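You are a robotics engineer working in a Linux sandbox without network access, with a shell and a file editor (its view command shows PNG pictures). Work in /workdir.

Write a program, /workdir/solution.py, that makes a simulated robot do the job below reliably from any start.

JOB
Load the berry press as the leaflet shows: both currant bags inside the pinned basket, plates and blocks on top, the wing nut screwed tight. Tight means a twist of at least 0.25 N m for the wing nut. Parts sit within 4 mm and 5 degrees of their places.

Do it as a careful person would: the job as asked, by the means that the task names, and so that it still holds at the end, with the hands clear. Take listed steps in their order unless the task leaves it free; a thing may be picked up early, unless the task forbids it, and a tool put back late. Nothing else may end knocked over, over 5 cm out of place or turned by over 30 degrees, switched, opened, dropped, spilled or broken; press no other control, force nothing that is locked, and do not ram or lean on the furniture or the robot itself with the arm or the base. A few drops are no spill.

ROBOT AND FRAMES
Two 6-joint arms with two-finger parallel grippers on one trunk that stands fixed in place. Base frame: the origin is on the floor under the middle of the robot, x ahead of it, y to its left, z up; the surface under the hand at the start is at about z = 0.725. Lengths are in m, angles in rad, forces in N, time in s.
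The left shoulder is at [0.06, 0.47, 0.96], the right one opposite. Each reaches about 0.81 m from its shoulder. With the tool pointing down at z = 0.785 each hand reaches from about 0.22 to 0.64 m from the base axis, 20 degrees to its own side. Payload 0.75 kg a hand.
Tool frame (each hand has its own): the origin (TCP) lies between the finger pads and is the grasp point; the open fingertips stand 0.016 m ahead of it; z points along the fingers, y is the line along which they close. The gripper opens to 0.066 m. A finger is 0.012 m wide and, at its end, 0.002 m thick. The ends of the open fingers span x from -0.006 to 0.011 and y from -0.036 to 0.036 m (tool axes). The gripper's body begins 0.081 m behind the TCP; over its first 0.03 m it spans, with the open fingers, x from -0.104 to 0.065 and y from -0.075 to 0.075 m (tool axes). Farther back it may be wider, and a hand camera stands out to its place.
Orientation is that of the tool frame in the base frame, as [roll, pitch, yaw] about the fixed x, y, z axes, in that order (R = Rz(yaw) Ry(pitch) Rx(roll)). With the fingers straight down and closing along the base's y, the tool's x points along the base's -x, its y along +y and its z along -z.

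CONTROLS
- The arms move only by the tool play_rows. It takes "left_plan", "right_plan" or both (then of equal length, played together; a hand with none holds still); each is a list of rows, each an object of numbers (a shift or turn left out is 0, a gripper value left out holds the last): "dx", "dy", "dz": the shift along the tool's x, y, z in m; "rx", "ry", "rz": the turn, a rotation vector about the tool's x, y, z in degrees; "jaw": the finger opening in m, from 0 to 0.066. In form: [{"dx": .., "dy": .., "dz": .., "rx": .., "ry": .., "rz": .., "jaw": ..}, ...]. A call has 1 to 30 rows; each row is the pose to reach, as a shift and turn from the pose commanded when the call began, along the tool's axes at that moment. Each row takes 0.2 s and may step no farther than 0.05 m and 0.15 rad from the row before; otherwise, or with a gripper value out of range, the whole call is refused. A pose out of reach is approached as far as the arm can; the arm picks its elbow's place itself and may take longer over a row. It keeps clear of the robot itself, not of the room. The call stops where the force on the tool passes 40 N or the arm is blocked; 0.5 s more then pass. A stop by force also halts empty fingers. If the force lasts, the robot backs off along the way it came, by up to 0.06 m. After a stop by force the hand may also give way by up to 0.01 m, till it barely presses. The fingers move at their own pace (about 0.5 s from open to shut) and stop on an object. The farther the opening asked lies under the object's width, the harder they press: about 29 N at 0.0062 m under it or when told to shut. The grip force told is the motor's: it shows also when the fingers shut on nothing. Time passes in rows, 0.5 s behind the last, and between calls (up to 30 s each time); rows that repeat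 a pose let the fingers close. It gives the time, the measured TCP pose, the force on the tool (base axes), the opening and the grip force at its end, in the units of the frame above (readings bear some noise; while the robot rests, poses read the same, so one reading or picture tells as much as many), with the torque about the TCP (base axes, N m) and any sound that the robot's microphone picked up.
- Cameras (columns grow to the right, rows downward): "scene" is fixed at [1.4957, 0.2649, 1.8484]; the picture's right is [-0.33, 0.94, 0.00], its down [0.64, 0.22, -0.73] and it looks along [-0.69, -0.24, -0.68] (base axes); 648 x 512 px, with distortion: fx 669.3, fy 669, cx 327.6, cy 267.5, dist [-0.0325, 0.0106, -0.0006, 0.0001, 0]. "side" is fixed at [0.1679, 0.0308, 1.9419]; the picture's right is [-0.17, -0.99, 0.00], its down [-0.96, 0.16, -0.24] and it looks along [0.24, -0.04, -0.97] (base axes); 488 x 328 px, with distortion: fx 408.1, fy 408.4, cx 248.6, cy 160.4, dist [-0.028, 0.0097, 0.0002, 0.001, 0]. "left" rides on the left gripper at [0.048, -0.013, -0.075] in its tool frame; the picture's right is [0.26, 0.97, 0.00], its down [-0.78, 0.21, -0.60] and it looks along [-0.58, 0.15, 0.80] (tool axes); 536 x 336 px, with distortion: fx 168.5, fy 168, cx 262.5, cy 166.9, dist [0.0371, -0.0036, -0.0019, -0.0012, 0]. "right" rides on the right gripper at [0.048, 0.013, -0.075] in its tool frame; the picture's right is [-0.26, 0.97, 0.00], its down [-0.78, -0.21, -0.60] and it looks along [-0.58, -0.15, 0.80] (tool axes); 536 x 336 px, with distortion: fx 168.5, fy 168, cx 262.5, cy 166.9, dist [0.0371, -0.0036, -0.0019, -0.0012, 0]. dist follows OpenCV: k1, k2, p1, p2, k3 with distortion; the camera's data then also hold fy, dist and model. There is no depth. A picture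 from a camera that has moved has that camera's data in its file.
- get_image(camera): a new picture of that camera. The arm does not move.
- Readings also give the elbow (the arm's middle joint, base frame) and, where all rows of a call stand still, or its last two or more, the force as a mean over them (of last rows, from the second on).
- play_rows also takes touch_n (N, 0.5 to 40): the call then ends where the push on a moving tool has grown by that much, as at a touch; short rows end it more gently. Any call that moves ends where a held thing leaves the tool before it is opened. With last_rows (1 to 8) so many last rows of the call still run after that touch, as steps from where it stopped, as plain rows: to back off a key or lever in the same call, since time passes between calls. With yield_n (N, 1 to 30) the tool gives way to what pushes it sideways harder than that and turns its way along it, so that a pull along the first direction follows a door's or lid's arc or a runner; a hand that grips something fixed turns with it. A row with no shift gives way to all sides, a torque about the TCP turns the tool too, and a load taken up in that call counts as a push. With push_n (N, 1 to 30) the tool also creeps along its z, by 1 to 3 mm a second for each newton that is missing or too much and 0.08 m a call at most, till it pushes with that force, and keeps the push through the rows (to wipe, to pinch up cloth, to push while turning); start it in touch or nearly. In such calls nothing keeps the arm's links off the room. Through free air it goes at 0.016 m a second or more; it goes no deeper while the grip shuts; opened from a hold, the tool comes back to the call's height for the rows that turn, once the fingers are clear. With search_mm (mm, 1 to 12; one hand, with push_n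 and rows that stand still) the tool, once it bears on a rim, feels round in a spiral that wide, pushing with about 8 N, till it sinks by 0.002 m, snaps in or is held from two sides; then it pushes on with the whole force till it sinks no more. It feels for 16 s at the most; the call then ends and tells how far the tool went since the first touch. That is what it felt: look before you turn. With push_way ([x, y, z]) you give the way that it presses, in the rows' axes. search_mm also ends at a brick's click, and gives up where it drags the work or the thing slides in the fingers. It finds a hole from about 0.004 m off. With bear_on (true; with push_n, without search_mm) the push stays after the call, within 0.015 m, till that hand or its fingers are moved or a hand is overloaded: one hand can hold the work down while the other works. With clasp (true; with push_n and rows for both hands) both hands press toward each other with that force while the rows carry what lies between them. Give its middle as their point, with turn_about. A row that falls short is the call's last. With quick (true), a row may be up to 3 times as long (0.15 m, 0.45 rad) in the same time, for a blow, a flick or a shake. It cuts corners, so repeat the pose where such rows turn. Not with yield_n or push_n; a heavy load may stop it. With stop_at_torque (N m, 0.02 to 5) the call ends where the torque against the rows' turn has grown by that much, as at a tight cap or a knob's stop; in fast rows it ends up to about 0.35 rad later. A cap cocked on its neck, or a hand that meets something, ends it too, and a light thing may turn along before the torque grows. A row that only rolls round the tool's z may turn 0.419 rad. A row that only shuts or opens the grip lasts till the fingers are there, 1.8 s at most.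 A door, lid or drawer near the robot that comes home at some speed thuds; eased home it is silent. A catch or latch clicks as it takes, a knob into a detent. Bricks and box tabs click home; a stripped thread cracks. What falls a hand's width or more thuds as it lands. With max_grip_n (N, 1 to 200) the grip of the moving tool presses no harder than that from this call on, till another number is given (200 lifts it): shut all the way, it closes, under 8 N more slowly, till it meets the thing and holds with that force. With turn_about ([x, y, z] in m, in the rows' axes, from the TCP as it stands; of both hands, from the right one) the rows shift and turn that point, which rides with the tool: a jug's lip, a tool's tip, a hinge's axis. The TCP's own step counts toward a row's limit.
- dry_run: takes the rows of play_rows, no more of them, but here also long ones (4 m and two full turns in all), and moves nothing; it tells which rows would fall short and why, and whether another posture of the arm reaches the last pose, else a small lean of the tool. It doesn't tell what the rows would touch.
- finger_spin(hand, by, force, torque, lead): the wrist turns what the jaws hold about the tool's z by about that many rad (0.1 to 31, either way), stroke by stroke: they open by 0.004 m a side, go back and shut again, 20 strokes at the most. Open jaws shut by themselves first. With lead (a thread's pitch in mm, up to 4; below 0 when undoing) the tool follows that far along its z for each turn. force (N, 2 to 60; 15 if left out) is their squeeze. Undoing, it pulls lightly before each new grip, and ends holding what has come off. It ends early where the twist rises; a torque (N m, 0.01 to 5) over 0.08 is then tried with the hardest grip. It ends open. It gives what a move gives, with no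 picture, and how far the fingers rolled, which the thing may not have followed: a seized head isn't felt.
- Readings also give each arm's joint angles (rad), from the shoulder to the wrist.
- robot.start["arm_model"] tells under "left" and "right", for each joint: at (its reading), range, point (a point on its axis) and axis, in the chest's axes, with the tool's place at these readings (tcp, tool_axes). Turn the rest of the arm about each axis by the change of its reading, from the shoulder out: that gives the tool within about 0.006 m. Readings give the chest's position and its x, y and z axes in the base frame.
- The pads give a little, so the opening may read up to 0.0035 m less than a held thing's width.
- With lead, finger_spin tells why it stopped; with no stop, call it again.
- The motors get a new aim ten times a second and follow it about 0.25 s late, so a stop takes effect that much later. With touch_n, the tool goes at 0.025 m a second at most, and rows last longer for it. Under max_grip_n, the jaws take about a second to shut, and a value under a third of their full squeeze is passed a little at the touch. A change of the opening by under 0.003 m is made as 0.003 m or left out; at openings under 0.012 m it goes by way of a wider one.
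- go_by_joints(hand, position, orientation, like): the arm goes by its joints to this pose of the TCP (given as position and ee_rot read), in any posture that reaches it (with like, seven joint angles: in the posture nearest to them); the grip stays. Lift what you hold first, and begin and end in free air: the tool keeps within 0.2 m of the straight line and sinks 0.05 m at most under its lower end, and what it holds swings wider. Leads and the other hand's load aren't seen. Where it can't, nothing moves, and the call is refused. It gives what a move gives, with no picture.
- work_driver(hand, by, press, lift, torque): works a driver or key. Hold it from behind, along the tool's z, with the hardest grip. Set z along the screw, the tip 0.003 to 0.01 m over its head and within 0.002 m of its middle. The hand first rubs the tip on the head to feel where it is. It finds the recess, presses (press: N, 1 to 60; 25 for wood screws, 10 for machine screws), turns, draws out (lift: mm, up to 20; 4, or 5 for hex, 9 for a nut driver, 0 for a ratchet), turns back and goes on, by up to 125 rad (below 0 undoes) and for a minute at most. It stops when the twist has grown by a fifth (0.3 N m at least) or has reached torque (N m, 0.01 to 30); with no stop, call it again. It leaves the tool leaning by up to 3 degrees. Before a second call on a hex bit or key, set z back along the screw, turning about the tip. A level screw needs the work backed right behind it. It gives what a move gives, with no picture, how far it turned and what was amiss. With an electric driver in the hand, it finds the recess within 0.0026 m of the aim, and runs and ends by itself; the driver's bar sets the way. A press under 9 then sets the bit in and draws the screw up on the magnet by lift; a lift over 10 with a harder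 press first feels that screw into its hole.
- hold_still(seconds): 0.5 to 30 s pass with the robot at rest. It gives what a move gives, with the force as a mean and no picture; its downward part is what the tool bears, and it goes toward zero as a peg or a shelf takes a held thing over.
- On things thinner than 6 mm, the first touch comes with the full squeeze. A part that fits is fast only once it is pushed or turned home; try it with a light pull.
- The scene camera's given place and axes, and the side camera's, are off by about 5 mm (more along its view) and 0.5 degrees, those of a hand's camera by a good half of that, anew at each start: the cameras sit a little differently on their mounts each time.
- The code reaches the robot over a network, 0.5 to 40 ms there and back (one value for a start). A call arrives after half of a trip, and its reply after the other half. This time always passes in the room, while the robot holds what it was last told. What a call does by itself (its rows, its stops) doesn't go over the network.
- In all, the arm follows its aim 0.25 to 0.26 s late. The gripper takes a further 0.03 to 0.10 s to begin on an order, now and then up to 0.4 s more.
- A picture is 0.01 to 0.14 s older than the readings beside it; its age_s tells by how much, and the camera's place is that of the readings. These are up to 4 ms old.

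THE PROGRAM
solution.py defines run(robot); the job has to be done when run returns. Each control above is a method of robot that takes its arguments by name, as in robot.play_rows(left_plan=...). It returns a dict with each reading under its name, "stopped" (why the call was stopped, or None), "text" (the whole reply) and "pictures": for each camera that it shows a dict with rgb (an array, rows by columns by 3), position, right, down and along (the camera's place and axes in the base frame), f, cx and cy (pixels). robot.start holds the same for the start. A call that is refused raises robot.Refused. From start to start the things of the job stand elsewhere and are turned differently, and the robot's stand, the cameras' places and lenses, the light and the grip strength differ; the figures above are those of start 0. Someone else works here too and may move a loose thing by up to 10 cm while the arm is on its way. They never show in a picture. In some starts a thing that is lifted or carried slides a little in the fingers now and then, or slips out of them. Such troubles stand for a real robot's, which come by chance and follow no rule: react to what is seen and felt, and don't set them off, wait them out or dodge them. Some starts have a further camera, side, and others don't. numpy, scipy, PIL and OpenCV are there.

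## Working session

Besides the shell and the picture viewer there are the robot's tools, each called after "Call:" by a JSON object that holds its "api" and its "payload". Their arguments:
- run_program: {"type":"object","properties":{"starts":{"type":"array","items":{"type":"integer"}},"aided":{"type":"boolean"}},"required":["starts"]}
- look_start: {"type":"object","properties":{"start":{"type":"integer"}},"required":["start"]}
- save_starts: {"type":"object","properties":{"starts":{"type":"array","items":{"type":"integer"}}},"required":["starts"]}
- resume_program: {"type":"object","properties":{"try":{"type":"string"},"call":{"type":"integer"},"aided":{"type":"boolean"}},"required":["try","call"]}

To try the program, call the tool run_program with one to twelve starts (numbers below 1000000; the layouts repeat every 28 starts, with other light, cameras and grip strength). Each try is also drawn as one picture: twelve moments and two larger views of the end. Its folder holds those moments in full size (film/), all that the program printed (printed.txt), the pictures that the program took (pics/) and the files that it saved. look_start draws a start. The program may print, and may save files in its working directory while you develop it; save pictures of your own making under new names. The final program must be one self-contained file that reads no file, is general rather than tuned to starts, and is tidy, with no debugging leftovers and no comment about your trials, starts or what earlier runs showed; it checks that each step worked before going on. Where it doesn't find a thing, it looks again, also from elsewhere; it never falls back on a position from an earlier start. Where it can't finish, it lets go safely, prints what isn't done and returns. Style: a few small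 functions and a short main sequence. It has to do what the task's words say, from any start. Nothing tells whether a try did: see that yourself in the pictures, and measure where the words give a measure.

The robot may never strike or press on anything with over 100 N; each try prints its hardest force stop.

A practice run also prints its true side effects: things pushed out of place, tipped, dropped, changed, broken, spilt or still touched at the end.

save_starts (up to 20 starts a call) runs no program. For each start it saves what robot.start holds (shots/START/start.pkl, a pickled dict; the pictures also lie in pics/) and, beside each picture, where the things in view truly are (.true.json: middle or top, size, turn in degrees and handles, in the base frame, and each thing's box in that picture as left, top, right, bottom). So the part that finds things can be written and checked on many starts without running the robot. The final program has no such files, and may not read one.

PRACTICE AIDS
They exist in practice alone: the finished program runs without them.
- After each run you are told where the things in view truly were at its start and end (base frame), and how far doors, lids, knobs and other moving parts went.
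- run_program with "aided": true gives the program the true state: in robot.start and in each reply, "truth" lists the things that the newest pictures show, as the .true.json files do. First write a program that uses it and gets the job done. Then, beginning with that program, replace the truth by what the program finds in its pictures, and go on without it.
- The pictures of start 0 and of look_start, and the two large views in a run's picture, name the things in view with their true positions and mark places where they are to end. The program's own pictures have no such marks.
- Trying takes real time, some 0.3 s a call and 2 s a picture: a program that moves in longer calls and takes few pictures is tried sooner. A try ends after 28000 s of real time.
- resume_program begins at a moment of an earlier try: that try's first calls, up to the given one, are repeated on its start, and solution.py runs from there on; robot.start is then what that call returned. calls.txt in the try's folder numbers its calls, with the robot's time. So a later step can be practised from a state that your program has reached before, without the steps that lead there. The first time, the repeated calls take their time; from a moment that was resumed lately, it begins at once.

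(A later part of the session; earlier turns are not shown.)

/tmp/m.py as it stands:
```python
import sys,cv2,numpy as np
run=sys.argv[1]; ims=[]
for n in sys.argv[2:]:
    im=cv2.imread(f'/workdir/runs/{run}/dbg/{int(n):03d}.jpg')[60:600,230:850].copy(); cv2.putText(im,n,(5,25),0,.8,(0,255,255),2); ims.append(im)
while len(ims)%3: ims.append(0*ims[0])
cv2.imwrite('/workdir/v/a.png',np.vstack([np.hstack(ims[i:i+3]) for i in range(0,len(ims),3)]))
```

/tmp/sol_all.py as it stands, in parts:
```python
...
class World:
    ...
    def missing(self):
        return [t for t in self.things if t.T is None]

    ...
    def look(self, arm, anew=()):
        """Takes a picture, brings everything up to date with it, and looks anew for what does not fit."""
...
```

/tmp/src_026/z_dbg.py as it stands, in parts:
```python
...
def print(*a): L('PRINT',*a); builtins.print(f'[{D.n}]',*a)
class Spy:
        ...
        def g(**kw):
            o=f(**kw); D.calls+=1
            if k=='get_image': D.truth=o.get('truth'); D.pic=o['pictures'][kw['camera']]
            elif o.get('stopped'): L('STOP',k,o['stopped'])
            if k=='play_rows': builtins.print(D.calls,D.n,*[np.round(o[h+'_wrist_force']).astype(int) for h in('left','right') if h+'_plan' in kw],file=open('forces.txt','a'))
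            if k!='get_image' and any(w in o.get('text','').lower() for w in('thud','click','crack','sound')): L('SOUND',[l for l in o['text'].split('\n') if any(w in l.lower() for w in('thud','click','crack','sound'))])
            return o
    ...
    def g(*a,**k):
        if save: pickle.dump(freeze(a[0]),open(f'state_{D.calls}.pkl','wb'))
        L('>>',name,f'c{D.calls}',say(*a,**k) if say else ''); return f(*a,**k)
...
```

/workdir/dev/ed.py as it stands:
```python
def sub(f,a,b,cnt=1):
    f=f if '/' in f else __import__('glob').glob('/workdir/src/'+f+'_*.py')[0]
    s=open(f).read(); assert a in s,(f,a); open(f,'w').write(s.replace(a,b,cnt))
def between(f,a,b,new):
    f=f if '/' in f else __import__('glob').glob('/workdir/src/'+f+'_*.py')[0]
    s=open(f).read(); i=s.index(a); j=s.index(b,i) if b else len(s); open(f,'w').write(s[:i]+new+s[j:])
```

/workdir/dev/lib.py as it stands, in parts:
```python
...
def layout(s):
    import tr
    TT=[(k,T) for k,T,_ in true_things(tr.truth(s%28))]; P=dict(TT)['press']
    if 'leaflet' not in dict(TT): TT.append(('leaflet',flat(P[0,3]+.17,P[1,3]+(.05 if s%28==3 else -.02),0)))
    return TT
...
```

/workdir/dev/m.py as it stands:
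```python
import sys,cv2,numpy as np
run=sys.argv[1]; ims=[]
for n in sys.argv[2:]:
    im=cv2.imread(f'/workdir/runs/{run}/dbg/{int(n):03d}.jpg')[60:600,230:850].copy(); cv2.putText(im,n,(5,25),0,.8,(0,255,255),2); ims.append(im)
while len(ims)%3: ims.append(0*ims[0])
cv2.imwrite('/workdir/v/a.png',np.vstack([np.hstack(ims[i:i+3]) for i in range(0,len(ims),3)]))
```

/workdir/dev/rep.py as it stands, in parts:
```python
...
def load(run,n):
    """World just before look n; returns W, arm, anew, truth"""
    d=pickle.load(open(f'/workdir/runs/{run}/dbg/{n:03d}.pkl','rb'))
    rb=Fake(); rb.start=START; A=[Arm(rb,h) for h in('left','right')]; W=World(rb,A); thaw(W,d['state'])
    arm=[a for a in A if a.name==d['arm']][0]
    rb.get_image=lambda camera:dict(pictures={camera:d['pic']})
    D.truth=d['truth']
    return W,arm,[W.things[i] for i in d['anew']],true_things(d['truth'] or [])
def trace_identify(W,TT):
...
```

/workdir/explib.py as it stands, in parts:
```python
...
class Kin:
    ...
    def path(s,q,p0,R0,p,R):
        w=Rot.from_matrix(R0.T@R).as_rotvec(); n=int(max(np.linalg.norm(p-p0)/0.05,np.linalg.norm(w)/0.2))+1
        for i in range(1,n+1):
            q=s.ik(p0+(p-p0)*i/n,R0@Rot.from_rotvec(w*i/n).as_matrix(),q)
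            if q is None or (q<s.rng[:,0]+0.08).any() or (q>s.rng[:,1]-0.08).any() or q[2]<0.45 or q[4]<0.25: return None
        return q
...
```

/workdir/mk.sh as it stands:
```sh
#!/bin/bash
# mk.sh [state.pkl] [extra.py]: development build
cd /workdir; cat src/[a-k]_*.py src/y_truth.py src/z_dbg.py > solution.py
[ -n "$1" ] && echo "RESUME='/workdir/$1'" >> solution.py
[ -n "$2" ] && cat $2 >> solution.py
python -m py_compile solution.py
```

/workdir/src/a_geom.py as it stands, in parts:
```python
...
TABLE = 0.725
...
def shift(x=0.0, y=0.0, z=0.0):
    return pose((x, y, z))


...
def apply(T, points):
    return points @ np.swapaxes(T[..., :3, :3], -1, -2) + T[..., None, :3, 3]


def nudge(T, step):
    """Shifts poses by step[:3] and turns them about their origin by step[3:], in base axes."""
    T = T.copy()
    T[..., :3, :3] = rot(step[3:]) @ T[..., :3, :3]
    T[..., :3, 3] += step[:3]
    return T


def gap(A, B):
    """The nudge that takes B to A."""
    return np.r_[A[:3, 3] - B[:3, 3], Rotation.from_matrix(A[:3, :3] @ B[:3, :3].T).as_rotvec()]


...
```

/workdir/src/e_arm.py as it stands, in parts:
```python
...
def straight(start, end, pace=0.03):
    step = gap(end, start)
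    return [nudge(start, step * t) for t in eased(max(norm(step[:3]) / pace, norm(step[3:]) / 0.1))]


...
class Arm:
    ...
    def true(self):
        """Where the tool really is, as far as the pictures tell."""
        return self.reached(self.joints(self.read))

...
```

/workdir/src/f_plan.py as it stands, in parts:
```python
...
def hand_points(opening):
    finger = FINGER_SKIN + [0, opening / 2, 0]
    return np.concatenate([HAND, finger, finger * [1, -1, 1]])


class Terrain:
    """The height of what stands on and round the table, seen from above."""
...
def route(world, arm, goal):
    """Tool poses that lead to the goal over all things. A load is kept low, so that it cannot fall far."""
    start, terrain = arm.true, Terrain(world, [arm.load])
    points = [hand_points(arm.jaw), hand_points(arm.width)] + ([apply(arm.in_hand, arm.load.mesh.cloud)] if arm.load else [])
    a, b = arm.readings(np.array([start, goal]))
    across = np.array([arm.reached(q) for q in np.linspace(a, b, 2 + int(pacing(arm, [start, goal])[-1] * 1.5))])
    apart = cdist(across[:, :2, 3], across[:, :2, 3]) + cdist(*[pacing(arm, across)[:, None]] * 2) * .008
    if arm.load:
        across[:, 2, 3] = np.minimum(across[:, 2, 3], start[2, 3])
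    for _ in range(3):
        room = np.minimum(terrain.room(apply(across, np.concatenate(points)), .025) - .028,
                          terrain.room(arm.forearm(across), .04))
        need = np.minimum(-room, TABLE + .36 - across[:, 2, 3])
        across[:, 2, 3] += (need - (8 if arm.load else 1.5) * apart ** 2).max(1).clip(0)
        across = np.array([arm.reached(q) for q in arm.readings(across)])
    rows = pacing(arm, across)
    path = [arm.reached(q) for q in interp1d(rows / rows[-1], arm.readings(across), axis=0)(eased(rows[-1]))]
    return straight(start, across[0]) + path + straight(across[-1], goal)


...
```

```bash
cd /workdir; cat src/z_dbg.py src/y_truth.py; ./lg 026_start156 0 400 | cut -c1-220 | head -120
```

```text
# ================= development harness (not part of the final program)
import pickle, os, time, json, traceback, builtins
np.set_printoptions(suppress=True,precision=2,linewidth=200)
class D: calls=0; n=0; truth=None; pic=None; t0=time.time(); log=None
def L(*a):
    D.log=D.log or open('log.txt','a'); builtins.print(*a,file=D.log,flush=True)
def print(*a): L('PRINT',*a); builtins.print(f'[{D.n}]',*a)
class Spy:
    def __init__(s,r): s.r=r; s.start=r.start; s.Refused=r.Refused
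    def __getattr__(s,k):
        f=getattr(s.r,k)
        def g(**kw):
            o=f(**kw); D.calls+=1
            if k=='get_image': D.truth=o.get('truth'); D.pic=o['pictures'][kw['camera']]
            elif o.get('stopped'): L('STOP',k,o['stopped'])
            if k=='play_rows': builtins.print(D.calls,D.n,*[np.round(o[h+'_wrist_force']).astype(int) for h in('left','right') if h+'_plan' in kw],file=open('forces.txt','a'))
            if k!='get_image' and any(w in o.get('text','').lower() for w in('thud','click','crack','sound')): L('SOUND',[l for l in o['text'].split('\n') if any(w in l.lower() for w in('thud','click','crack','sound'))])
            return o
        return g
def f6(e): return '('+' '.join(f'{x:.1f}' for x in e/spread(1,1))+')'
def terr(t):
    c=[gap(t.T,P) for k,P,_ in true_things(D.truth or []) if k==t.kind]
    return min(c,key=lambda e:norm(e[:3])) if c else None
_look=World.look
def look(self,arm,anew=()):
    pre=dict(state=freeze(self),arm=arm.name,anew=[self.things.index(t) for t in anew])
    v=_look(self,arm,anew); D.n+=1; os.makedirs('dbg',exist_ok=True)
    pre.update(pic=D.pic,truth=D.truth); pickle.dump(pre,open(f'dbg/{D.n:03d}.pkl','wb'))
    cv2.imwrite(f'dbg/{D.n:03d}.jpg',overlay(v,self.bodies(arm,self.known()),2)[:620])
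    s=' '.join(f"{'*' if t is arm.load else ''}{t.kind[:3]}:{t.fit:.2f}" for t in self.known() if t.fit is not None and (t.clear or t is arm.load or norm((t.middle-arm.true[:3,3])[:2])<.08))
    L(f'{D.n:3d} c{D.calls} {time.time()-D.t0:.0f}s {arm.name[0]}',((arm.true[:3,3]-[0,0,TABLE])*1000).round().astype(int),f'w{arm.width*1000:.1f}',s,
      *(['hand',f6(gap(arm.in_hand,D.hand0))] if arm.load and hasattr(D,'hand0') else []),*(['goal',f6(gap(arm.load.T,D.goal(0)))] if arm.load and getattr(D,'goal',None) else []))
    return v
World.look=look
def freeze(w):
    return dict(P=w.P.copy(),hints=[tuple(h) for h in w.hints],extent=w.extent,placed={k:w.things.index(t) for k,t in w.placed.items()},calls=D.calls,n=D.n,
      things=[{k:copy(v) for k,v in vars(t).items() if k!='mesh'} for t in w.things],
      arms=[{k:(w.things.index(v) if k=='load' and v else copy(v)) for k,v in vars(a).items() if k not in('robot','reply')} for a in w.arms])
def thaw(w,s):
    w.P,w.extent,w.hints=s['P'],s['extent'],[Hint(*h) for h in s['hints']]; w.placed={k:w.things[i] for k,i in s['placed'].items()}
    for t,d in zip(w.things,s['things']): vars(t).update(d)
    for a,d in zip(w.arms,s['arms']):
        vars(a).update(d); a.load=None if d['load'] is None else w.things[d['load']]
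def traced(name,say=None,save=False):
    f=globals().get(name)
    def g(*a,**k):
        if save: pickle.dump(freeze(a[0]),open(f'state_{D.calls}.pkl','wb'))
        L('>>',name,f'c{D.calls}',say(*a,**k) if say else ''); return f(*a,**k)
    g.__name__=name
    if f: globals()[name]=g
def say_move(w,m):
    D.hand0=inv(m.grasp.tool); D.goal=None; t=m.thing.T@m.grasp.tool
    return f"{m.thing.kind} {m.arm.name} cost {m.cost:.1f} seat {m.seat and tuple(m.seat[1:])} contact {apply(m.grasp.tool,PAD[None])[0]*1000} toolz {m.grasp.tool[:3,2].round(2).tolist()} spare {m.spare} rough {m.grasp.rough}"
def say_lower(w,a,goal,way): D.goal=goal; return ''
def report(w):
    P=[T for k,T,_ in true_things(D.truth or []) if k=='press']
    return ' '.join(f'{k[0]}{k[1]}:'+(f6(gap(inv(P[0])@min([T for kk,T,_ in true_things(D.truth) if kk==t.kind],key=lambda T:norm((T-t.T)[:3,3])),inv(w.things[0].T)@t.T)) if P and terr(t) is not None else '')+'est'+f6(gap(inv(w.things[0].T)@t.T,np.eye(4))) for k,t in list(w.placed.items())[-1:])
traced('gauge_pin'); traced('install',None,True); traced('fetch_press'); traced('orient'); traced('screw',None,True); traced('correction'); traced('take',say_move); traced('lower',say_lower); traced('let_go'); traced('drag',lambda w,s:(s*1000,w.press.T[:2,3]*1000)); traced('recover')
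_twist=twist
def twist(arm,nut,yaw,end):
    f=arm.follow
    def g(*a,**k):
        try: f(*a,**k)
        finally: L('   yaw %.0f j6 %.2f'%(heading(arm.true@DOWN)/DEG,arm.joints(arm.read)[5]),'tq',arm.reply[arm.name+'_ft_torque'][2],'z %.1f'%((arm.true[2,3]-nut.T[2,3])*1e3))
    arm.follow=g
    try: return _twist(arm,nut,yaw,end)
    finally: del arm.follow; L('   nut',f6(gap(nut.T,shift(z=TABLE))),[(t['centre'],t['yaw']) for k,T,t in true_things(D.truth or []) if k=='nut'])
_bad=misfit
def misfit(w,kind,side):
    t=w.placed[kind,side]; r=_bad(w,kind,side); P=[T for k,T,_ in true_things(D.truth or []) if k=='press']; tr=[(T,tt) for k,T,tt in true_things(D.truth or []) if k==kind]
    s=''
    if P and tr:
        T,tt=min(tr,key=lambda T:norm(apply(T[0],t.mesh.middle[None])[0]-t.middle)); s='true'+f6(gap(inv(P[0])@T,np.eye(4)))+f" tilt {tt.get('tilt')}"
    L('   seat',kind,side,f'{r:.2f}','est'+f6(gap(inv(w.things[0].T)@t.T,np.eye(4))),s); return r
_orient=orient
def orient(w):
    _orient(w); L('   press',f6(terr(w.press)) if terr(w.press) is not None else '')
_run,_survey=run,survey
RESUME=None
def survey(w):
    if RESUME:
        s=pickle.load(open(RESUME,'rb')); thaw(w,s); D.calls,D.n=s['calls'],s['n']
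        for a in w.arms: a.note(w.robot.start) if a.name+'_position' in w.robot.start else None
    else: _survey(w); L('survey',*[t.kind+f6(terr(t)) for t in w.known() if terr(t) is not None])
    return True
def run(robot):
    try: _run(Spy(robot))
    except Exception: print(traceback.format_exc()[-900:])
    L('END',f'{time.time()-D.t0:.0f}s')


NAME={'berry press':'press','black-banded basket half':'black','green-banded basket half':'green','currant bag':'bag','pressing plate':'plate','pressing block':'block','locking pin':'pin','wing nut':'nut','pin holder':'holder','leaflet':'leaflet'}
def true_pose(t):
    k=NAME[t['name']]; yaw=t['yaw']*DEG
    if k=='pin': return flat(*t['centre'][:2],yaw,t['centre'][2])@turn(x=t.get('tilt',0)*DEG)@shift(z=-.031)
    if k=='leaflet': return flat(*t['centre'][:2],yaw+np.pi/2)@shift(x=-.094)
    return flat(*t['centre'][:2],yaw,t['centre'][2]-t['size'][2]/2)@shift(y=-dict(press=-.0095,black=.027,green=.027,plate=.031,bag=.0315).get(k,0))
def true_things(truth):
    if isinstance(truth,dict): truth=truth.get('things',[])
    return [(NAME[t['name']],true_pose(t),t) for t in truth if t['name'] in NAME]
def overlay(view,bodies,z=2,want=None):
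    im=cv2.resize((view.rgb[...,::-1]*120).clip(0,255).astype('u1'),None,fx=z,fy=z,interpolation=cv2.INTER_CUBIC)
    r=Render(view,bodies)
    for k in (range(len(bodies)) if want is None else want):
        for u in r.edges(k,3).uv: cv2.circle(im,tuple(int(x) for x in (u+.5)*z),1 if z>2.5 else 0,(0,255,0),-1)
    return im
 1 l [481 107 292] w65.9
 2 l [282 60 300] w65.9
 3 l [282 379 304] w65.9
 4 l [429 359 300] w65.9
 5 l [570 381 299] w65.9
 6 l [606 400 284] w65.9 
 7 l [565 186 288] w65.9
 8 r [ 480 -107 290] w65.9
 9 r [281 -61 300] w65.9
 10 r [ 280 -380 304] w65.9
 11 r [ 431 -360 301] w65.9
 12 r [ 570 -380 300] w65.9
 13 r [ 606 -400 284] w65.9 
 14 r [ 566 -185 287] w65.9
 15 r [ 343 -243 212] w65.9
 16 l [613 254 200] w65.9
 17 l [259 94 250] w65.9
 18 l [379 106 251] w65.9
 19 l [462 119 248] w65.9
 20 l [547 134 240] w65.9
 21 l [636 167 220] w65.9 
 22 l [259 303 253] w65.9
 23 l [378 294 252] w65.9
 24 l [498 305 250] w65.9
 25 l [584 319 248] w65.9
 26 l [631 312 230] w65.9
 27 l [261 494 254] w65.9
 28 l [377 505 249] w65.9
 29 l [498 496 250] w65.9
 30 l [628 305 197] w65.9
 31 l [583 481 245] w65.9
 32 l [659 502 239] w65.9 
 33 r [259 -95 252] w65.9
 34 r [ 379 -106 250] w65.9
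 35 r [ 461 -118 247] w65.9
 36 r [ 546 -135 239] w65.9
 37 r [ 634 -166 221] w65.9
 38 r [ 258 -306 251] w65.9
 39 r [ 377 -294 251] w65.9
 40 r [ 499 -306 250] w65.9
 41 r [ 583 -319 247] w65.9
 42 r [ 632 -313 227] w65.9
 43 r [ 259 -493 251] w65.9
 44 r [ 379 -506 252] w65.9
 45 r [ 500 -494 251] w65.9
 46 r [ 582 -481 247] w65.9 
 47 r [ 659 -503 238] w65.9 
 48 l [318 154 250] w65.9
 49 l [439 166 249] w65.9
 50 l [522 179 249] w65.9
 51 l [606 194 239] w65.9 
 52 l [680 233 212] w65.9
 53 l [319 365 252] w65.9
 54 l [438 355 251] w65.9
 55 l [559 366 250] w65.9
 56 l [617 324 241] w65.9
 57 l [692 371 229] w65.9 
 58 l [320 554 252] w65.9
 59 l [439 560 251] w65.9
 60 l [559 554 247] w65.9
 61 l [635 558 245] w65.9
survey press(2.4 -0.7 0.4 0.1 0.1 59.5) black(2.3 -0.4 -0.1 -0.0 0.0 0.2) green(5.3 0.8 0.1 -0.0 0.0 0.3) bag(2.2 -1.3 0.0 -0.0 0.0 -0.1) bag(2.3 -2.0 0.1 0.0 0.0 -1.0) h
>> install c130 
>> fetch_press c130 
 62 l [510 71 271] w65.9
 63 l [417 59 164] w65.9
>> take c134 block left cost 0.4 seat None contact [ 0. 0. 17.] toolz [0.0, 0.0, -1.0] spare 0.016 rough False
 64 l [408 60 77] w38.1
 65 l [407 61 45] w38.1
 66 l [406 61 54] w21.1 *blo:.51 hand (1.2 0.5 -2.5 0.1 0.3 -0.2)
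>> lower c142 
 67 l [356 182 58] w21.1 *blo:.48 hand (1.2 0.5 -2.5 0.1 0.3 -0.2) goal (1.7 0.5 32.1 0.4 -0.2 -0.0)
 68 l [355 182 36] w21.1 *blo:.48 hand (1.3 0.5 -2.5 0.1 0.3 -0.2) goal (1.3 -0.1 10.8 0.1 -0.2 0.0)
 69 l [355 183 25] w21.1 *blo:.54 hand (1.3 0.5 -2.5 0.1 0.3 -0.2) goal (0.3 0.9 -0.8 0.2 0.0 -0.1)
>> let_go c148 
 70 l [354 182 71] w42.9
>> install c151 
>> fetch_press c151 
 71 l [509 69 271] w65.9
>> drag c153 (array([390., 0.]), array([575.53, 32.74]))
>> take c153 press left cost 0.0 seat None contact [-72.15 -66.32 43. ] toolz [0.23, -0.25, -0.94] spare 0.016 rough False
 72 l [480 18 103] w19.5 
 73 l [479 17 71] w19.5 
 74 l [474 19 56] w4.8 
 75 l [459 26 57] w5.4 
 76 l [437 30 57] w5.4 
 77 l [416 31 58] w5.1 
 78 l [394 29 58] w5.1 
 79 l [376 24 58] w4.8 
 80 l [359 16 59] w4.8 
 81 l [343 8 60] w5.1 
 82 l [335 2 59] w5.1 
 83 l [333 -1 59] w4.8 
>> let_go c181 
>> install c183 
>> fetch_press c183 
 84 l [403 35 282] w65.9
>> orient c185 
 85 l [333 31 252] w65.9
 press (2.7 -1.0 0.5 -0.0 -0.0 -0.1)
 86 r [ 450 -156 206] w65.9
>> take c190 bag right cost 1.6 seat (0, 0) contact [18. 29.53 58. ] toolz [-0.42, 0.03, -0.91] spare 0.016 rough False
 87 r [ 443 -134 117] w58.9
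 88 r [ 443 -134 87] w58.9
 89 r [ 440 -135 85] w42.9 *bag:.45 hand (-2.1 -0.0 -1.9 0.2 -0.7 -0.0)
>> lower c199 
 90 r [472 14 186] w42.9 *bag:.41 hand (-2.1 -0.0 -1.9 0.2 -0.7 -0.0) goal (15.6 -0.8 85.6 -0.5 0.1 -0.1)
 91 r [457 10 115] w42.9 *bag:.40 hand (-2.1 -0.0 -1.9 0.2 -0.7 -0.0) goal (0.4 -5.6 14.3 -0.7 0.6 0.3)
 92 r [457 13 123] w42.9 *bag:.38 hand (-2.1 -0.0 -1.9 0.2 -0.7 -0.0) goal (0.6 -3.3 22.0 -0.8 0.4 0.1)
 93 r [458 14 124] w42.9 *bag:.40 hand (-2.1 -0.0 -1.9 0.2 -0.7 -0.0) goal (2.0 -1.1 23.4 -0.3 0.2 0.0)
 94 r [455 15 112] w42.9 *bag:.41 hand (-2.1 -0.0 -1.9 0.2 -0.7 -0.0) goal (-1.3 -0.6 12.0 -0.2 0.2 0.3)
 95 r [457 15 113] w42.9 *bag:.39 hand (-2.1 -0.0 -1.9 0.2 -0.7 -0.0) goal (0.6 0.2 12.1 -0.1 0.2 0.1)
 96 r [457 14 102] w42.9 *bag:.39 hand (-2.1 -0.0 -1.9 0.2 -0.7 -0.0) goal (1.0 -0.7 1.8 -0.0 -0.2 -0.2)
>> let_go c214 
 97 r [455 15 150] w49.0
>> install c217 
>> correction c217 
 98 r [407 1 247] w65.9
 99 r [400 8 249] w65.9
 seat bag 0 .89 est(1.7 0.6 34.5 0.2 0.8 -0.7) true(1.7 1.0 34.5 0.0 0.0 0.0) tilt 0
```

```bash
cd /workdir; cat dev/lib.py | head -30; cat > dev/t_route2.py <<'EOF'
from rep import *
import sys,glob,re
old=open('/tmp/src_026/f_plan.py').read()
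old='def old_route'+old.split('def route')[1].split('def travel')[0]
exec(old)
def fine(path,start):
    out=[]; last=start
    for T in path:
        s=gap(T,last)
        out+=[nudge(last,s*t) for t in (.33,.66,1)]; last=T
    return np.array(out)
for run in sys.argv[1:]:
    N=len(glob.glob(f'/workdir/runs/{run}/dbg/*.pkl'))
    for n in range(15,N-1):
        W,arm,anew,TT=load(run,n); W2,a2,_,_=load(run,n+1)
        if a2.name!=arm.name or bool(a2.load)!=bool(arm.load): continue
        if norm((a2.true-arm.true)[:2,3])<.06: continue
        if not arm.load and n%3: continue
        W=W2; g=a2.true; a2.read=arm.read; arm=a2
        ter=Terrain(W,[arm.load]); res=[]
        for f in (old_route,route):
            p=f(W,arm,g); P=fine(p,arm.true)
            pts=np.concatenate([hand_points(arm.jaw)]+([apply(arm.in_hand,arm.load.mesh.cloud)] if arm.load else []))
            mid=(norm(P[:,:2,3]-g[:2,3],axis=1)>.008)&(norm(P[:,:2,3]-arm.true[:2,3],axis=1)>.008)
            room=ter.room(apply(P,pts),.015)[mid].min() if mid.any() else 9
            acc=norm(np.diff(np.array([arm.true]+p)[:,:3,3],2,axis=0),axis=1).max()
            res.append(f'rows {len(p):3d} room {room*1000:4.0f} zmean {np.average(P[1:,2,3]-TABLE,weights=norm(np.diff(P[:,:2,3],axis=0),axis=1))*1000:4.0f} zmax {(P[:,2,3].max()-TABLE)*1000:4.0f} acc {acc*1000:3.0f}')
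        print(run[-3:],n,arm.load.kind if arm.load else '-',*res,sep=' | ',flush=True)
EOF
./py dev/t_route2.py 026_start156 026_start162 2>&1 | cut -c1-200; grep "^survey" runs/026_start156/log.txt
```

```text
import sys,os,pickle,glob,time,json
sys.path[:0]=['/workdir','/workdir/dev']
_src=''.join(open(f).read() for f in sorted(glob.glob('/workdir/src/[a-k]_*.py')))
open('/tmp/sol_all.py','w').write(_src)
exec(compile(_src,'/tmp/sol_all.py','exec'))
exec(open('/workdir/src/y_truth.py').read())
from mont import mont
np.set_printoptions(suppress=True,precision=2,linewidth=170)
def layout(s):
    import tr
    TT=[(k,T) for k,T,_ in true_things(tr.truth(s%28))]; P=dict(TT)['press']
    if 'leaflet' not in dict(TT): TT.append(('leaflet',flat(P[0,3]+.17,P[1,3]+(.05 if s%28==3 else -.02),0)))
    return TT
def draw_top(TT,label='',extra=(),sc=380):
    im=np.full((int(.66*sc),int(1.26*sc),3),255,'u1'); px=lambda p:(int(.63*sc-p[1]*sc),int(.66*sc-(p[0]-.15)*sc))
    for k,T in TT:
        c=np.array(COLOURS[MATERIALS[SHAPES[k].material[0]]] if k not in('black','green') else COLOURS[k])[::-1]*130
        for p in apply(T,SHAPES[k].cloud[::2]): cv2.circle(im,px(p),0,c.tolist(),-1)
    for a in(1,-1): cv2.circle(im,px((.06,.47*a)),int(.58*sc),(255,150,0),1)
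    for p in extra: cv2.circle(im,px(p),int(.1*sc),(0,0,255),1)
    cv2.putText(im,label,(5,20),0,.6,(0,0,0),2); cv2.rectangle(im,(0,0),(im.shape[1]-1,im.shape[0]-1),(0,0,0),1)
    return im
156 | 18 | - | rows  24 room  208 zmean  249 zmax  251 acc   1 | rows  24 room  208 zmean  249 zmax  251 acc   1
156 | 21 | - | rows  25 room  128 zmean  258 zmax  270 acc   5 | rows  25 room  128 zmean  258 zmax  270 acc   5
156 | 24 | - | rows  23 room  159 zmean  249 zmax  250 acc   1 | rows  23 room  159 zmean  249 zmax  250 acc   1
156 | 27 | - | rows  22 room  208 zmean  256 zmax  258 acc   2 | rows  22 room  208 zmean  256 zmax  258 acc   2
156 | 30 | - | rows  14 room   82 zmean  222 zmax  245 acc   9 | rows  14 room   81 zmean  222 zmax  245 acc   9
156 | 33 | - | rows  19 room  207 zmean  252 zmax  253 acc   3 | rows  19 room  207 zmean  252 zmax  253 acc   3
156 | 36 | - | rows  24 room  135 zmean  230 zmax  239 acc   1 | rows  24 room  135 zmean  230 zmax  239 acc   1
156 | 39 | - | rows  20 room  202 zmean  253 zmax  255 acc   2 | rows  20 room  202 zmean  253 zmax  255 acc   2
156 | 42 | - | rows  27 room  190 zmean  265 zmax  279 acc   4 | rows  28 room  189 zmean  265 zmax  279 acc   4
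156 | 45 | - | rows  23 room  233 zmean  249 zmax  251 acc   1 | rows  23 room  233 zmean  249 zmax  251 acc   1
156 | 48 | - | rows  19 room  221 zmean  252 zmax  252 acc   3 | rows  19 room  221 zmean  252 zmax  252 acc   3
156 | 51 | - | rows  18 room   90 zmean  223 zmax  239 acc   2 | rows  18 room   90 zmean  223 zmax  239 acc   2
156 | 54 | - | rows  21 room  139 zmean  254 zmax  256 acc   2 | rows  21 room  139 zmean  254 zmax  256 acc   2
156 | 57 | - | rows  28 room  160 zmean  262 zmax  274 acc   4 | rows  28 room  160 zmean  262 zmax  274 acc   4
156 | 60 | - | rows  19 room  280 zmean  327 zmax  360 acc  20 | rows  25 room  257 zmean  325 zmax  360 acc  10
156 | 66 | block | rows  16 room   28 zmean   67 zmax   69 acc   5 | rows  16 room   28 zmean   67 zmax   69 acc   6
156 | 84 | - | rows  14 room  159 zmean  266 zmax  282 acc   4 | rows  14 room  159 zmean  266 zmax  282 acc   4
156 | 89 | bag | rows  58 room  -21 zmean  206 zmax  287 acc  21 | rows  59 room  -21 zmean  211 zmax  285 acc  16
156 | 99 | - | rows  19 room   54 zmean  225 zmax  249 acc   7 | rows  19 room   54 zmean  225 zmax  249 acc   7
156 | 103 | bag | rows  22 room   28 zmean  220 zmax  282 acc  23 | rows  25 room   27 zmean  198 zmax  274 acc  19
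156 | 114 | black | rows  19 room   32 zmean  198 zmax  243 acc  15 | rows  21 room   26 zmean  183 zmax  238 acc  18
156 | 126 | - | rows  28 room   99 zmean  261 zmax  266 acc   2 | rows  28 room   99 zmean  261 zmax  266 acc   2
156 | 130 | green | rows  21 room   24 zmean  248 zmax  309 acc  15 | rows  27 room   27 zmean  242 zmax  300 acc  12
156 | 146 | pin | rows  55 room   29 zmean   90 zmax  106 acc  13 | rows  58 room   29 zmean   93 zmax  106 acc  10
156 | 150 | - | rows  29 room   25 zmean  178 zmax  249 acc  11 | rows  30 room   33 zmean  185 zmax  258 acc   8
156 | 156 | pin | rows  35 room   36 zmean  161 zmax  277 acc  13 | rows  42 room   28 zmean  168 zmax  277 acc  11
156 | 165 | - | rows  31 room   28 zmean  224 zmax  248 acc   3 | rows  31 room   28 zmean  224 zmax  248 acc   2
156 | 176 | pin | rows  12 room   28 zmean   50 zmax   54 acc   7 | rows  12 room   28 zmean   50 zmax   54 acc   7
156 | 185 | pin | rows  40 room   30 zmean  170 zmax  272 acc   7 | rows  45 room   28 zmean  157 zmax  272 acc  15
156 | 200 | plate | rows  46 room   30 zmean  167 zmax  247 acc  25 | rows  47 room   28 zmean  169 zmax  245 acc  28
156 | 219 | - | rows  55 room   42 zmean  169 zmax  254 acc   1 | rows  55 room   42 zmean  169 zmax  254 acc   1
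156 | 225 | plate | rows  54 room   28 zmean  143 zmax  253 acc  13 | rows  55 room   28 zmean  144 zmax  250 acc  19
156 | 238 | block | rows  20 room   37 zmean  219 zmax  255 acc  11 | rows  22 room   28 zmean  212 zmax  231 acc  10
156 | 249 | block | rows  51 room   31 zmean  166 zmax  232 acc  24 | rows  51 room   28 zmean  167 zmax  231 acc  14
156 | 261 | nut | rows  28 room   28 zmean  148 zmax  243 acc   7 | rows  31 room   28 zmean  121 zmax  239 acc  22
162 | 15 | - | rows  19 room   41 zmean  201 zmax  285 acc   8 | rows  19 room   54 zmean  219 zmax  290 acc   8
162 | 24 | - | rows  21 room   47 zmean  222 zmax  282 acc   9 | rows  23 room   58 zmean  253 zmax  334 acc  11
162 | 30 | bag | rows  26 room   34 zmean  195 zmax  271 acc  17 | rows  28 room   27 zmean  184 zmax  271 acc  28
162 | 39 | - | rows  17 room   52 zmean  229 zmax  250 acc   8 | rows  17 room   52 zmean  229 zmax  250 acc   8
162 | 43 | bag | rows  22 room   30 zmean  229 zmax  281 acc  18 | rows  25 room   28 zmean  206 zmax  273 acc  15
162 | 59 | black | rows  19 room   29 zmean  246 zmax  311 acc  17 | rows  19 room   28 zmean  219 zmax  233 acc  15
162 | 68 | black | rows  20 room   28 zmean  223 zmax  228 acc  12 | rows  20 room   28 zmean  223 zmax  228 acc  11
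162 | 81 | - | rows  20 room  129 zmean  243 zmax  247 acc   2 | rows  20 room  129 zmean  243 zmax  247 acc   2
162 | 84 | - | rows  24 room  201 zmean  253 zmax  254 acc   2 | rows  24 room  201 zmean  253 zmax  254 acc   2
162 | 90 | - | rows  21 room  239 zmean  254 zmax  256 acc   2 | rows  21 room  239 zmean  254 zmax  256 acc   2
162 | 96 | - | rows  20 room  181 zmean  243 zmax  247 acc   2 | rows  20 room  181 zmean  243 zmax  247 acc   2
162 | 99 | - | rows  24 room  207 zmean  255 zmax  256 acc   1 | rows  25 room  207 zmean  255 zmax  256 acc   1
162 | 105 | - | rows  21 room  202 zmean  254 zmax  255 acc   2 | rows  21 room  202 zmean  254 zmax  255 acc   2
162 | 111 | - | rows  20 room  172 zmean  244 zmax  248 acc   2 | rows  20 room  172 zmean  244 zmax  248 acc   2
162 | 114 | - | rows  23 room  202 zmean  253 zmax  254 acc   2 | rows  23 room  202 zmean  253 zmax  254 acc   2
162 | 117 | - | rows  26 room  174 zmean  236 zmax  242 acc   1 | rows  26 room  174 zmean  236 zmax  242 acc   1
162 | 120 | - | rows  21 room  332 zmean  357 zmax  360 acc  12 | rows  26 room  340 zmean  357 zmax  361 acc  11
162 | 129 | - | rows  26 room  108 zmean  236 zmax  252 acc   4 | rows  26 room  108 zmean  236 zmax  252 acc   4
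162 | 132 | - | rows  26 room  193 zmean  239 zmax  247 acc   1 | rows  26 room  193 zmean  239 zmax  247 acc   1
162 | 135 | - | rows  21 room  239 zmean  255 zmax  257 acc   2 | rows  21 room  239 zmean  255 zmax  257 acc   2
survey press(2.4 -0.7 0.4 0.1 0.1 59.5) black(2.3 -0.4 -0.1 -0.0 0.0 0.2) green(5.3 0.8 0.1 -0.0 0.0 0.3) bag(2.2 -1.3 0.0 -0.0 0.0 -0.1) bag(2.3 -2.0 0.1 0.0 0.0 -1.0) holder(5.1 -0.6 -0.1 0.1 -0.0 -0.4) plate(1.0 -1.1 -0.0 -0.0 0.0 -0.6) plate(1.7 -1.9 -0.1 -0.0 -0.0 -0.4) block(3.9 -0.3 0.0 -0.1 -0.0 179.7) block(1.8 -0.7 0.0 0.0 0.0 179.7) nut(5.3 -1.5 -0.6 0.0 -0.0 179.5) pin(5.3 -0.9 -0.2 0.0 -0.0 -2.0) pin(5.4 -2.5 -0.2 -0.0 -0.0 -1.0)
```

```bash
cd /workdir; cat > /tmp/t1.py <<'EOF'
from rep import *
run='026_start156'
for n in (15,16,17,18,30,31,60,61,62):
    W,arm,anew,TT=load(run,n); print(n,[t.kind for t in W.missing()],[(h.kind,round(h.weight,2),h.spot.round(2)) for h in W.hints][-4:])
W,arm,anew,TT=load(run,89); W2,a2,_,_=load(run,90)
W=W2; g=a2.true; a2.read=arm.read; arm=a2; ter=Terrain(W,[arm.load])
pts=np.concatenate([hand_points(arm.jaw)]+([apply(arm.in_hand,arm.load.mesh.cloud)] if arm.load else []))
for T in route(W,arm,g): print((T[:3,3]*1000).round(),round(ter.room(apply(T,pts),.015)*1000),round(ter.room(apply(T,hand_points(arm.jaw)),.015)*1000))
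print([(k,T[:2,3].round(3)) for k,T in layout(156)])
EOF
./py /tmp/t1.py
```

```text
15 ['block', 'pin'] [('pin', np.float64(0.63), array([0.64, 0.2 , 0.73])), ('block', np.float64(0.73), array([0.77, 0.09, 0.74])), ('block', np.float64(1.5), array([ 0.33, -0.24,  0.74])), ('bag', np.float64(0.63), array([ 0.63, -0.17,  0.76]))]
16 ['pin'] [('pin', np.float64(0.63), array([0.64, 0.2 , 0.73])), ('block', np.float64(0.73), array([0.77, 0.09, 0.74])), ('block', np.float64(1.5), array([ 0.33, -0.24,  0.74])), ('bag', np.float64(0.63), array([ 0.63, -0.17,  0.76]))]
17 ['pin'] [('pin', np.float64(0.63), array([0.64, 0.2 , 0.73])), ('block', np.float64(0.73), array([0.77, 0.09, 0.74])), ('block', np.float64(1.5), array([ 0.33, -0.24,  0.74])), ('bag', np.float64(0.63), array([ 0.63, -0.17,  0.76]))]
18 ['pin'] [('pin', np.float64(0.63), array([0.64, 0.2 , 0.73])), ('block', np.float64(0.73), array([0.77, 0.09, 0.74])), ('block', np.float64(1.5), array([ 0.33, -0.24,  0.74])), ('bag', np.float64(0.63), array([ 0.63, -0.17,  0.76]))]
30 ['pin'] [('block', np.float64(0.73), array([0.77, 0.09, 0.74])), ('block', np.float64(1.5), array([ 0.33, -0.24,  0.74])), ('bag', np.float64(0.63), array([ 0.63, -0.17,  0.76])), ('pin', np.float64(1.06), array([0.69, 0.31, 0.73]))]
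31 ['pin'] [('block', np.float64(0.73), array([0.77, 0.09, 0.74])), ('block', np.float64(1.5), array([ 0.33, -0.24,  0.74])), ('bag', np.float64(0.63), array([ 0.63, -0.17,  0.76])), ('pin', np.float64(1.06), array([0.69, 0.31, 0.73]))]
60 ['pin'] [('block', np.float64(0.73), array([0.77, 0.09, 0.74])), ('block', np.float64(1.5), array([ 0.33, -0.24,  0.74])), ('bag', np.float64(0.63), array([ 0.63, -0.17,  0.76])), ('pin', np.float64(1.06), array([0.69, 0.31, 0.73]))]
61 ['pin'] [('block', np.float64(0.73), array([0.77, 0.09, 0.74])), ('block', np.float64(1.5), array([ 0.33, -0.24,  0.74])), ('bag', np.float64(0.63), array([ 0.63, -0.17,  0.76])), ('pin', np.float64(1.06), array([0.69, 0.31, 0.73]))]
62 [] []
[ 440. -135.  817.] 27 67
[ 440. -135.  834.] 44 84
[ 440. -135.  852.] 62 102
[ 440. -135.  859.] 69 109
[ 440. -135.  859.] 69 109
[ 440. -134.  859.] 70 110
[ 440. -133.  860.] 70 111
[ 441. -132.  862.] 72 113
[ 441. -131.  863.] 73 115
[ 441. -130.  865.] 74 117
[ 442. -128.  866.] 74 119
[ 442. -125.  867.] 74 121
[ 442. -123.  868.] 72 123
[ 443. -120.  867.] 70 124
[ 444. -117.  867.] 29 126
[ 444. -114.  867.] 30 127
[ 445. -111.  868.] 30 122
[ 446. -107.  868.] 31 115
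[ 446. -103.  870.] 32 109
[447. -99. 872.] 33 105
[448. -95. 875.] 35 101
[449. -90. 880.] 37 103
[450. -86. 885.] 38 96
[450. -81. 890.] 39 101
[451. -77. 893.] 38 104
[451. -72. 894.] 31 105
[452. -67. 894.] 28 104
[453. -63. 898.] 33 63
[450. -61. 918.] 54 85
[447. -60. 938.] 75 107
[445. -59. 955.] 94 125
[442. -57. 969.] 110 142
[441. -55. 980.] 123 154
[439. -53. 991.] 137 167
[ 437.  -52. 1002.] 149 180
[ 436.  -49. 1008.] 158 187
[ 437.  -44. 1010.] 162 190
[ 439.  -39. 1007.] 31 187
[ 441.  -35. 1005.] 29 186
[ 443.  -30. 1004.] 29 185
[ 445.  -26. 1003.] 29 184
[ 446.  -22. 1002.] 29 218
[ 448.  -19. 1001.] 29 215
[ 449.  -16. 1000.] 29 214
[450. -13. 999.] 29 202
[451. -10. 998.] 29 202
[452.  -8. 998.] 29 201
[453.  -6. 997.] 29 197
[454.  -5. 997.] 29 196
[454.  -3. 996.] 29 195
[455.  -3. 996.] 28 195
[455.  -2. 996.] 28 195
[455.  -2. 996.] 28 195
[456.  -1. 990.] 23 189
[459.   2. 974.] 7 151
[463.   6. 953.] -14 129
[467.  10. 932.] -33 108
[470.  13. 916.] 80 87
[471.  14. 910.] 75 82
[('press', array([0.57, 0.03])), ('black', array([0.6 , 0.29])), ('bag', array([ 0.63, -0.19])), ('bag', array([ 0.47, -0.16])), ('green', array([0.43, 0.33])), ('pin', array([0.41, 0.21])), ('pin', array([0.68, 0.36])), ('block', array([0.4 , 0.06])), ('block', array([ 0.33, -0.24])), ('plate', array([ 0.62, -0.34])), ('plate', array([ 0.43, -0.32])), ('nut', array([0.54, 0.51])), ('leaflet', array([0.74, 0.01]))]
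```

```bash
cd /workdir; cat > /tmp/t1.py <<'EOF'
from rep import *
run='026_start156'
for n in (5,6,16,26,30,31,32,56,57,61):
    W,arm,anew,TT=load(run,n); print(n,[(t['centre'],t['yaw'],t.get('tilt')) for k,T,t in TT if k=='pin'])
    trace_identify(W,TT); W.look(arm)
EOF
./py /tmp/t1.py | grep -v "id [bh]"; python dev/m.py 026_start156 6 30 57 61
```

```text
5 [([0.412, 0.183, 0.733], 3.0, 90), ([0.687, 0.328, 0.733], 7.0, 90)]
   id plate [0.64 0.22] 0.22 325 True near black 60
   id plate [0.67 0.3 ] 0.23 280 True near pin 24
   id pin [0.6  0.22] 0.21 20 True near black 71
   id pin [0.64 0.2 ] 0.23 10 True near black 82
   id pin [0.6  0.22] 0.2 21 True near black 71
   id pin [0.64 0.2 ] 0.25 10 True near black 81
6 [([0.412, 0.183, 0.733], 3.0, 90), ([0.687, 0.328, 0.733], 7.0, 90)]
16 [([0.412, 0.183, 0.733], 3.0, 90), ([0.687, 0.328, 0.733], 7.0, 90)]
26 [([0.412, 0.183, 0.733], 3.0, 90), ([0.687, 0.328, 0.733], 7.0, 90)]
30 [([0.412, 0.183, 0.733], 3.0, 90), ([0.687, 0.328, 0.733], 7.0, 90)]
31 [([0.412, 0.183, 0.733], 3.0, 90), ([0.687, 0.328, 0.733], 7.0, 90)]
32 [([0.412, 0.183, 0.733], 3.0, 90), ([0.687, 0.328, 0.733], 7.0, 90)]
56 [([0.412, 0.183, 0.733], 3.0, 90), ([0.687, 0.328, 0.733], 7.0, 90)]
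57 [([0.412, 0.183, 0.733], 3.0, 90), ([0.687, 0.328, 0.733], 7.0, 90)]
61 [([0.412, 0.183, 0.733], 3.0, 90), ([0.687, 0.328, 0.733], 7.0, 90)]
   id pin [0.69 0.3 ] 0.64 130 True near pin 6
```

View /workdir/v/a.png

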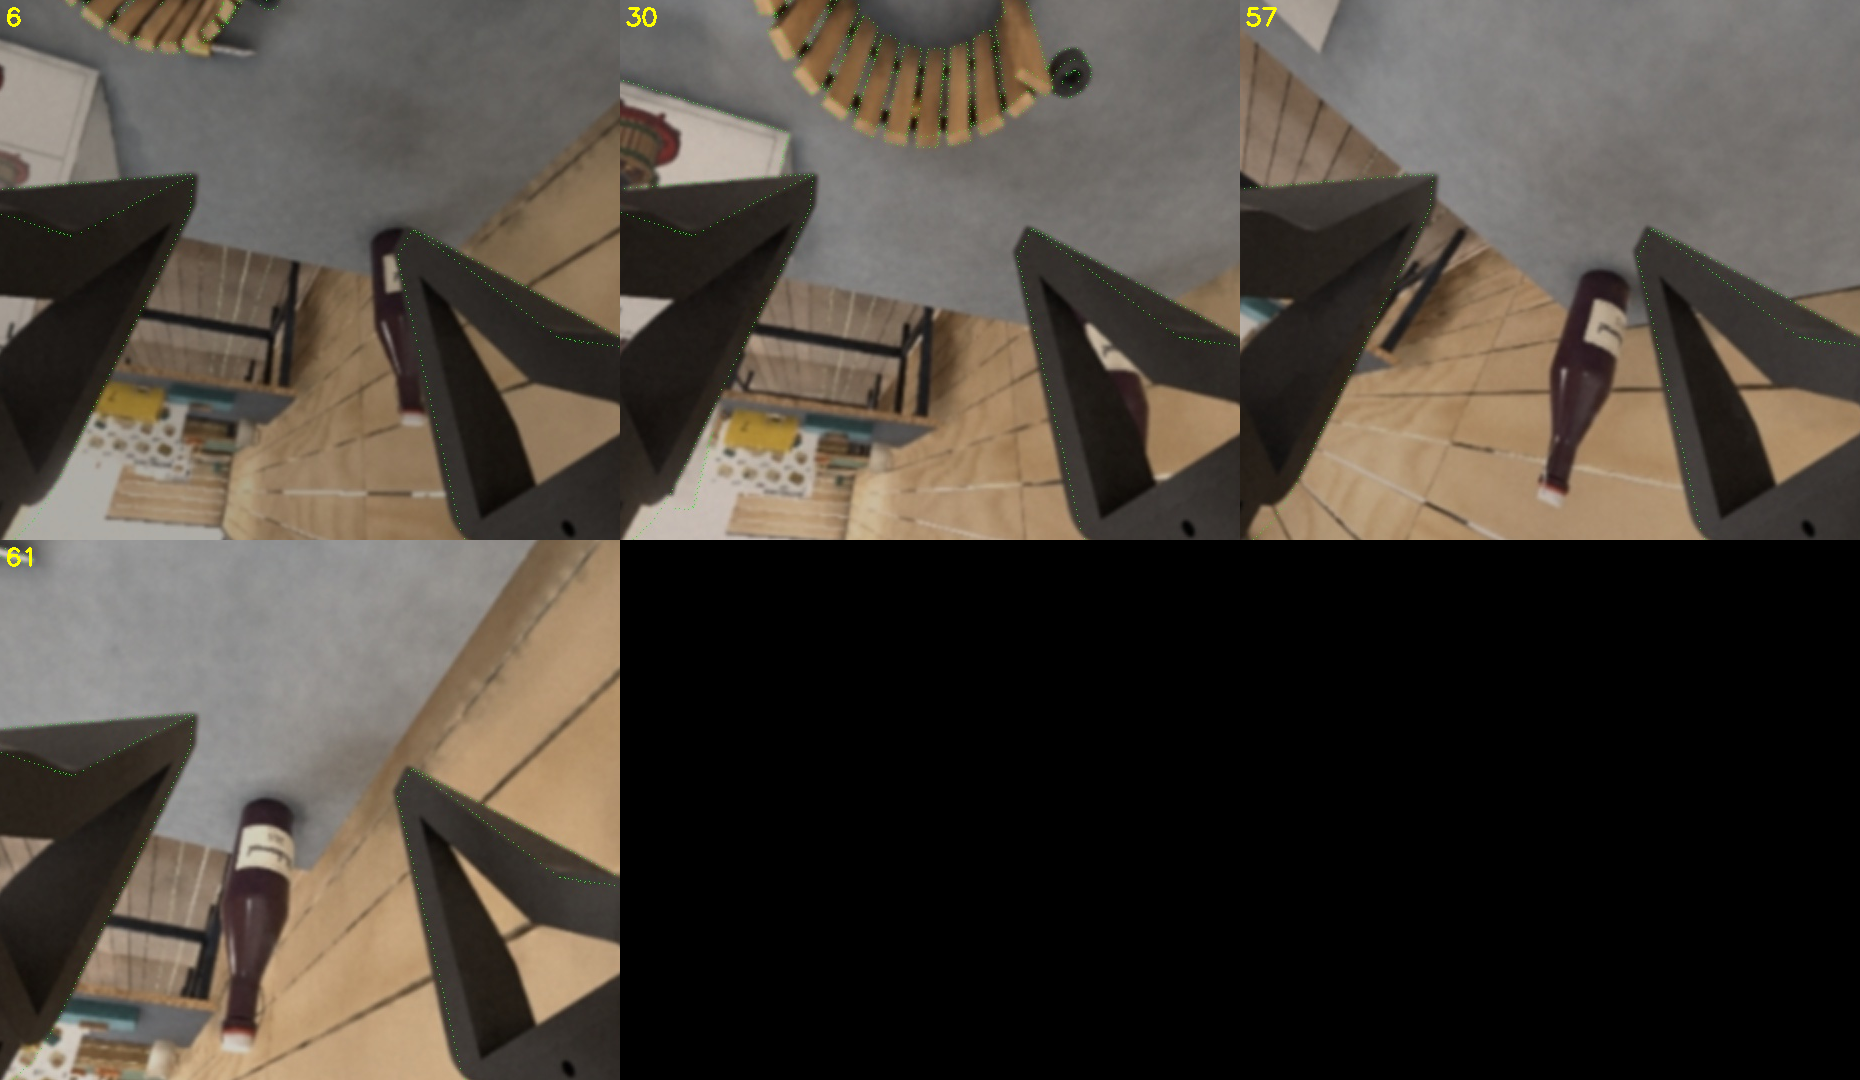

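```bash
cd /workdir; cat > /tmp/e6.py <<'EOF'
import sys; sys.path.insert(0,'/workdir/dev')
from ed import *
sub('f','''    return straight(start, across[0]) + path + straight(across[-1], goal)
''','''    return straight(start, level(start, across[0])) + path + straight(level(goal, across[-1]), goal)


def level(T, other):
    """A pose, raised to the height of another."""
    return shift(z=other[2, 3] - T[2, 3]) @ T
''')
EOF
python /tmp/e6.py; ./py dev/t_route2.py 026_start156 2>&1 | grep -v "| - |" | cut -c1-200; grep -c . /tmp/seq0.txt; grep "FAIL\|LOOP\|Error" /tmp/seq0.txt
```

```text
156 | 66 | block | rows  16 room   28 zmean   67 zmax   69 acc   5 | rows  16 room   28 zmean   67 zmax   69 acc   6
156 | 89 | bag | rows  58 room  -21 zmean  206 zmax  287 acc  21 | rows  59 room   27 zmean  217 zmax  285 acc  24
156 | 103 | bag | rows  22 room   28 zmean  220 zmax  282 acc  23 | rows  25 room   27 zmean  198 zmax  274 acc  19
156 | 114 | black | rows  19 room   32 zmean  198 zmax  243 acc  15 | rows  21 room   26 zmean  183 zmax  238 acc  18
156 | 130 | green | rows  21 room   24 zmean  248 zmax  309 acc  15 | rows  27 room   27 zmean  242 zmax  300 acc  12
156 | 146 | pin | rows  55 room   29 zmean   90 zmax  106 acc  13 | rows  58 room   29 zmean   93 zmax  106 acc  10
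156 | 156 | pin | rows  35 room   36 zmean  161 zmax  277 acc  13 | rows  42 room   28 zmean  168 zmax  277 acc  11
156 | 176 | pin | rows  12 room   28 zmean   50 zmax   54 acc   7 | rows  12 room   28 zmean   50 zmax   54 acc   7
156 | 185 | pin | rows  40 room   30 zmean  170 zmax  272 acc   7 | rows  45 room   28 zmean  157 zmax  272 acc  15
156 | 200 | plate | rows  46 room   30 zmean  167 zmax  247 acc  25 | rows  47 room   28 zmean  169 zmax  245 acc  28
156 | 225 | plate | rows  54 room   28 zmean  143 zmax  253 acc  13 | rows  55 room   28 zmean  144 zmax  250 acc  19
156 | 238 | block | rows  20 room   37 zmean  219 zmax  255 acc  11 | rows  22 room   28 zmean  212 zmax  231 acc  10
156 | 249 | block | rows  51 room   31 zmean  166 zmax  232 acc  24 | rows  51 room   28 zmean  167 zmax  231 acc  14
156 | 261 | nut | rows  28 room   28 zmean  148 zmax  243 acc   7 | rows  31 room   28 zmean  121 zmax  239 acc  22
24
```

```bash
cd /workdir; ./mk.sh && cp -r src /tmp/src_027
```

```text
(no output)
```

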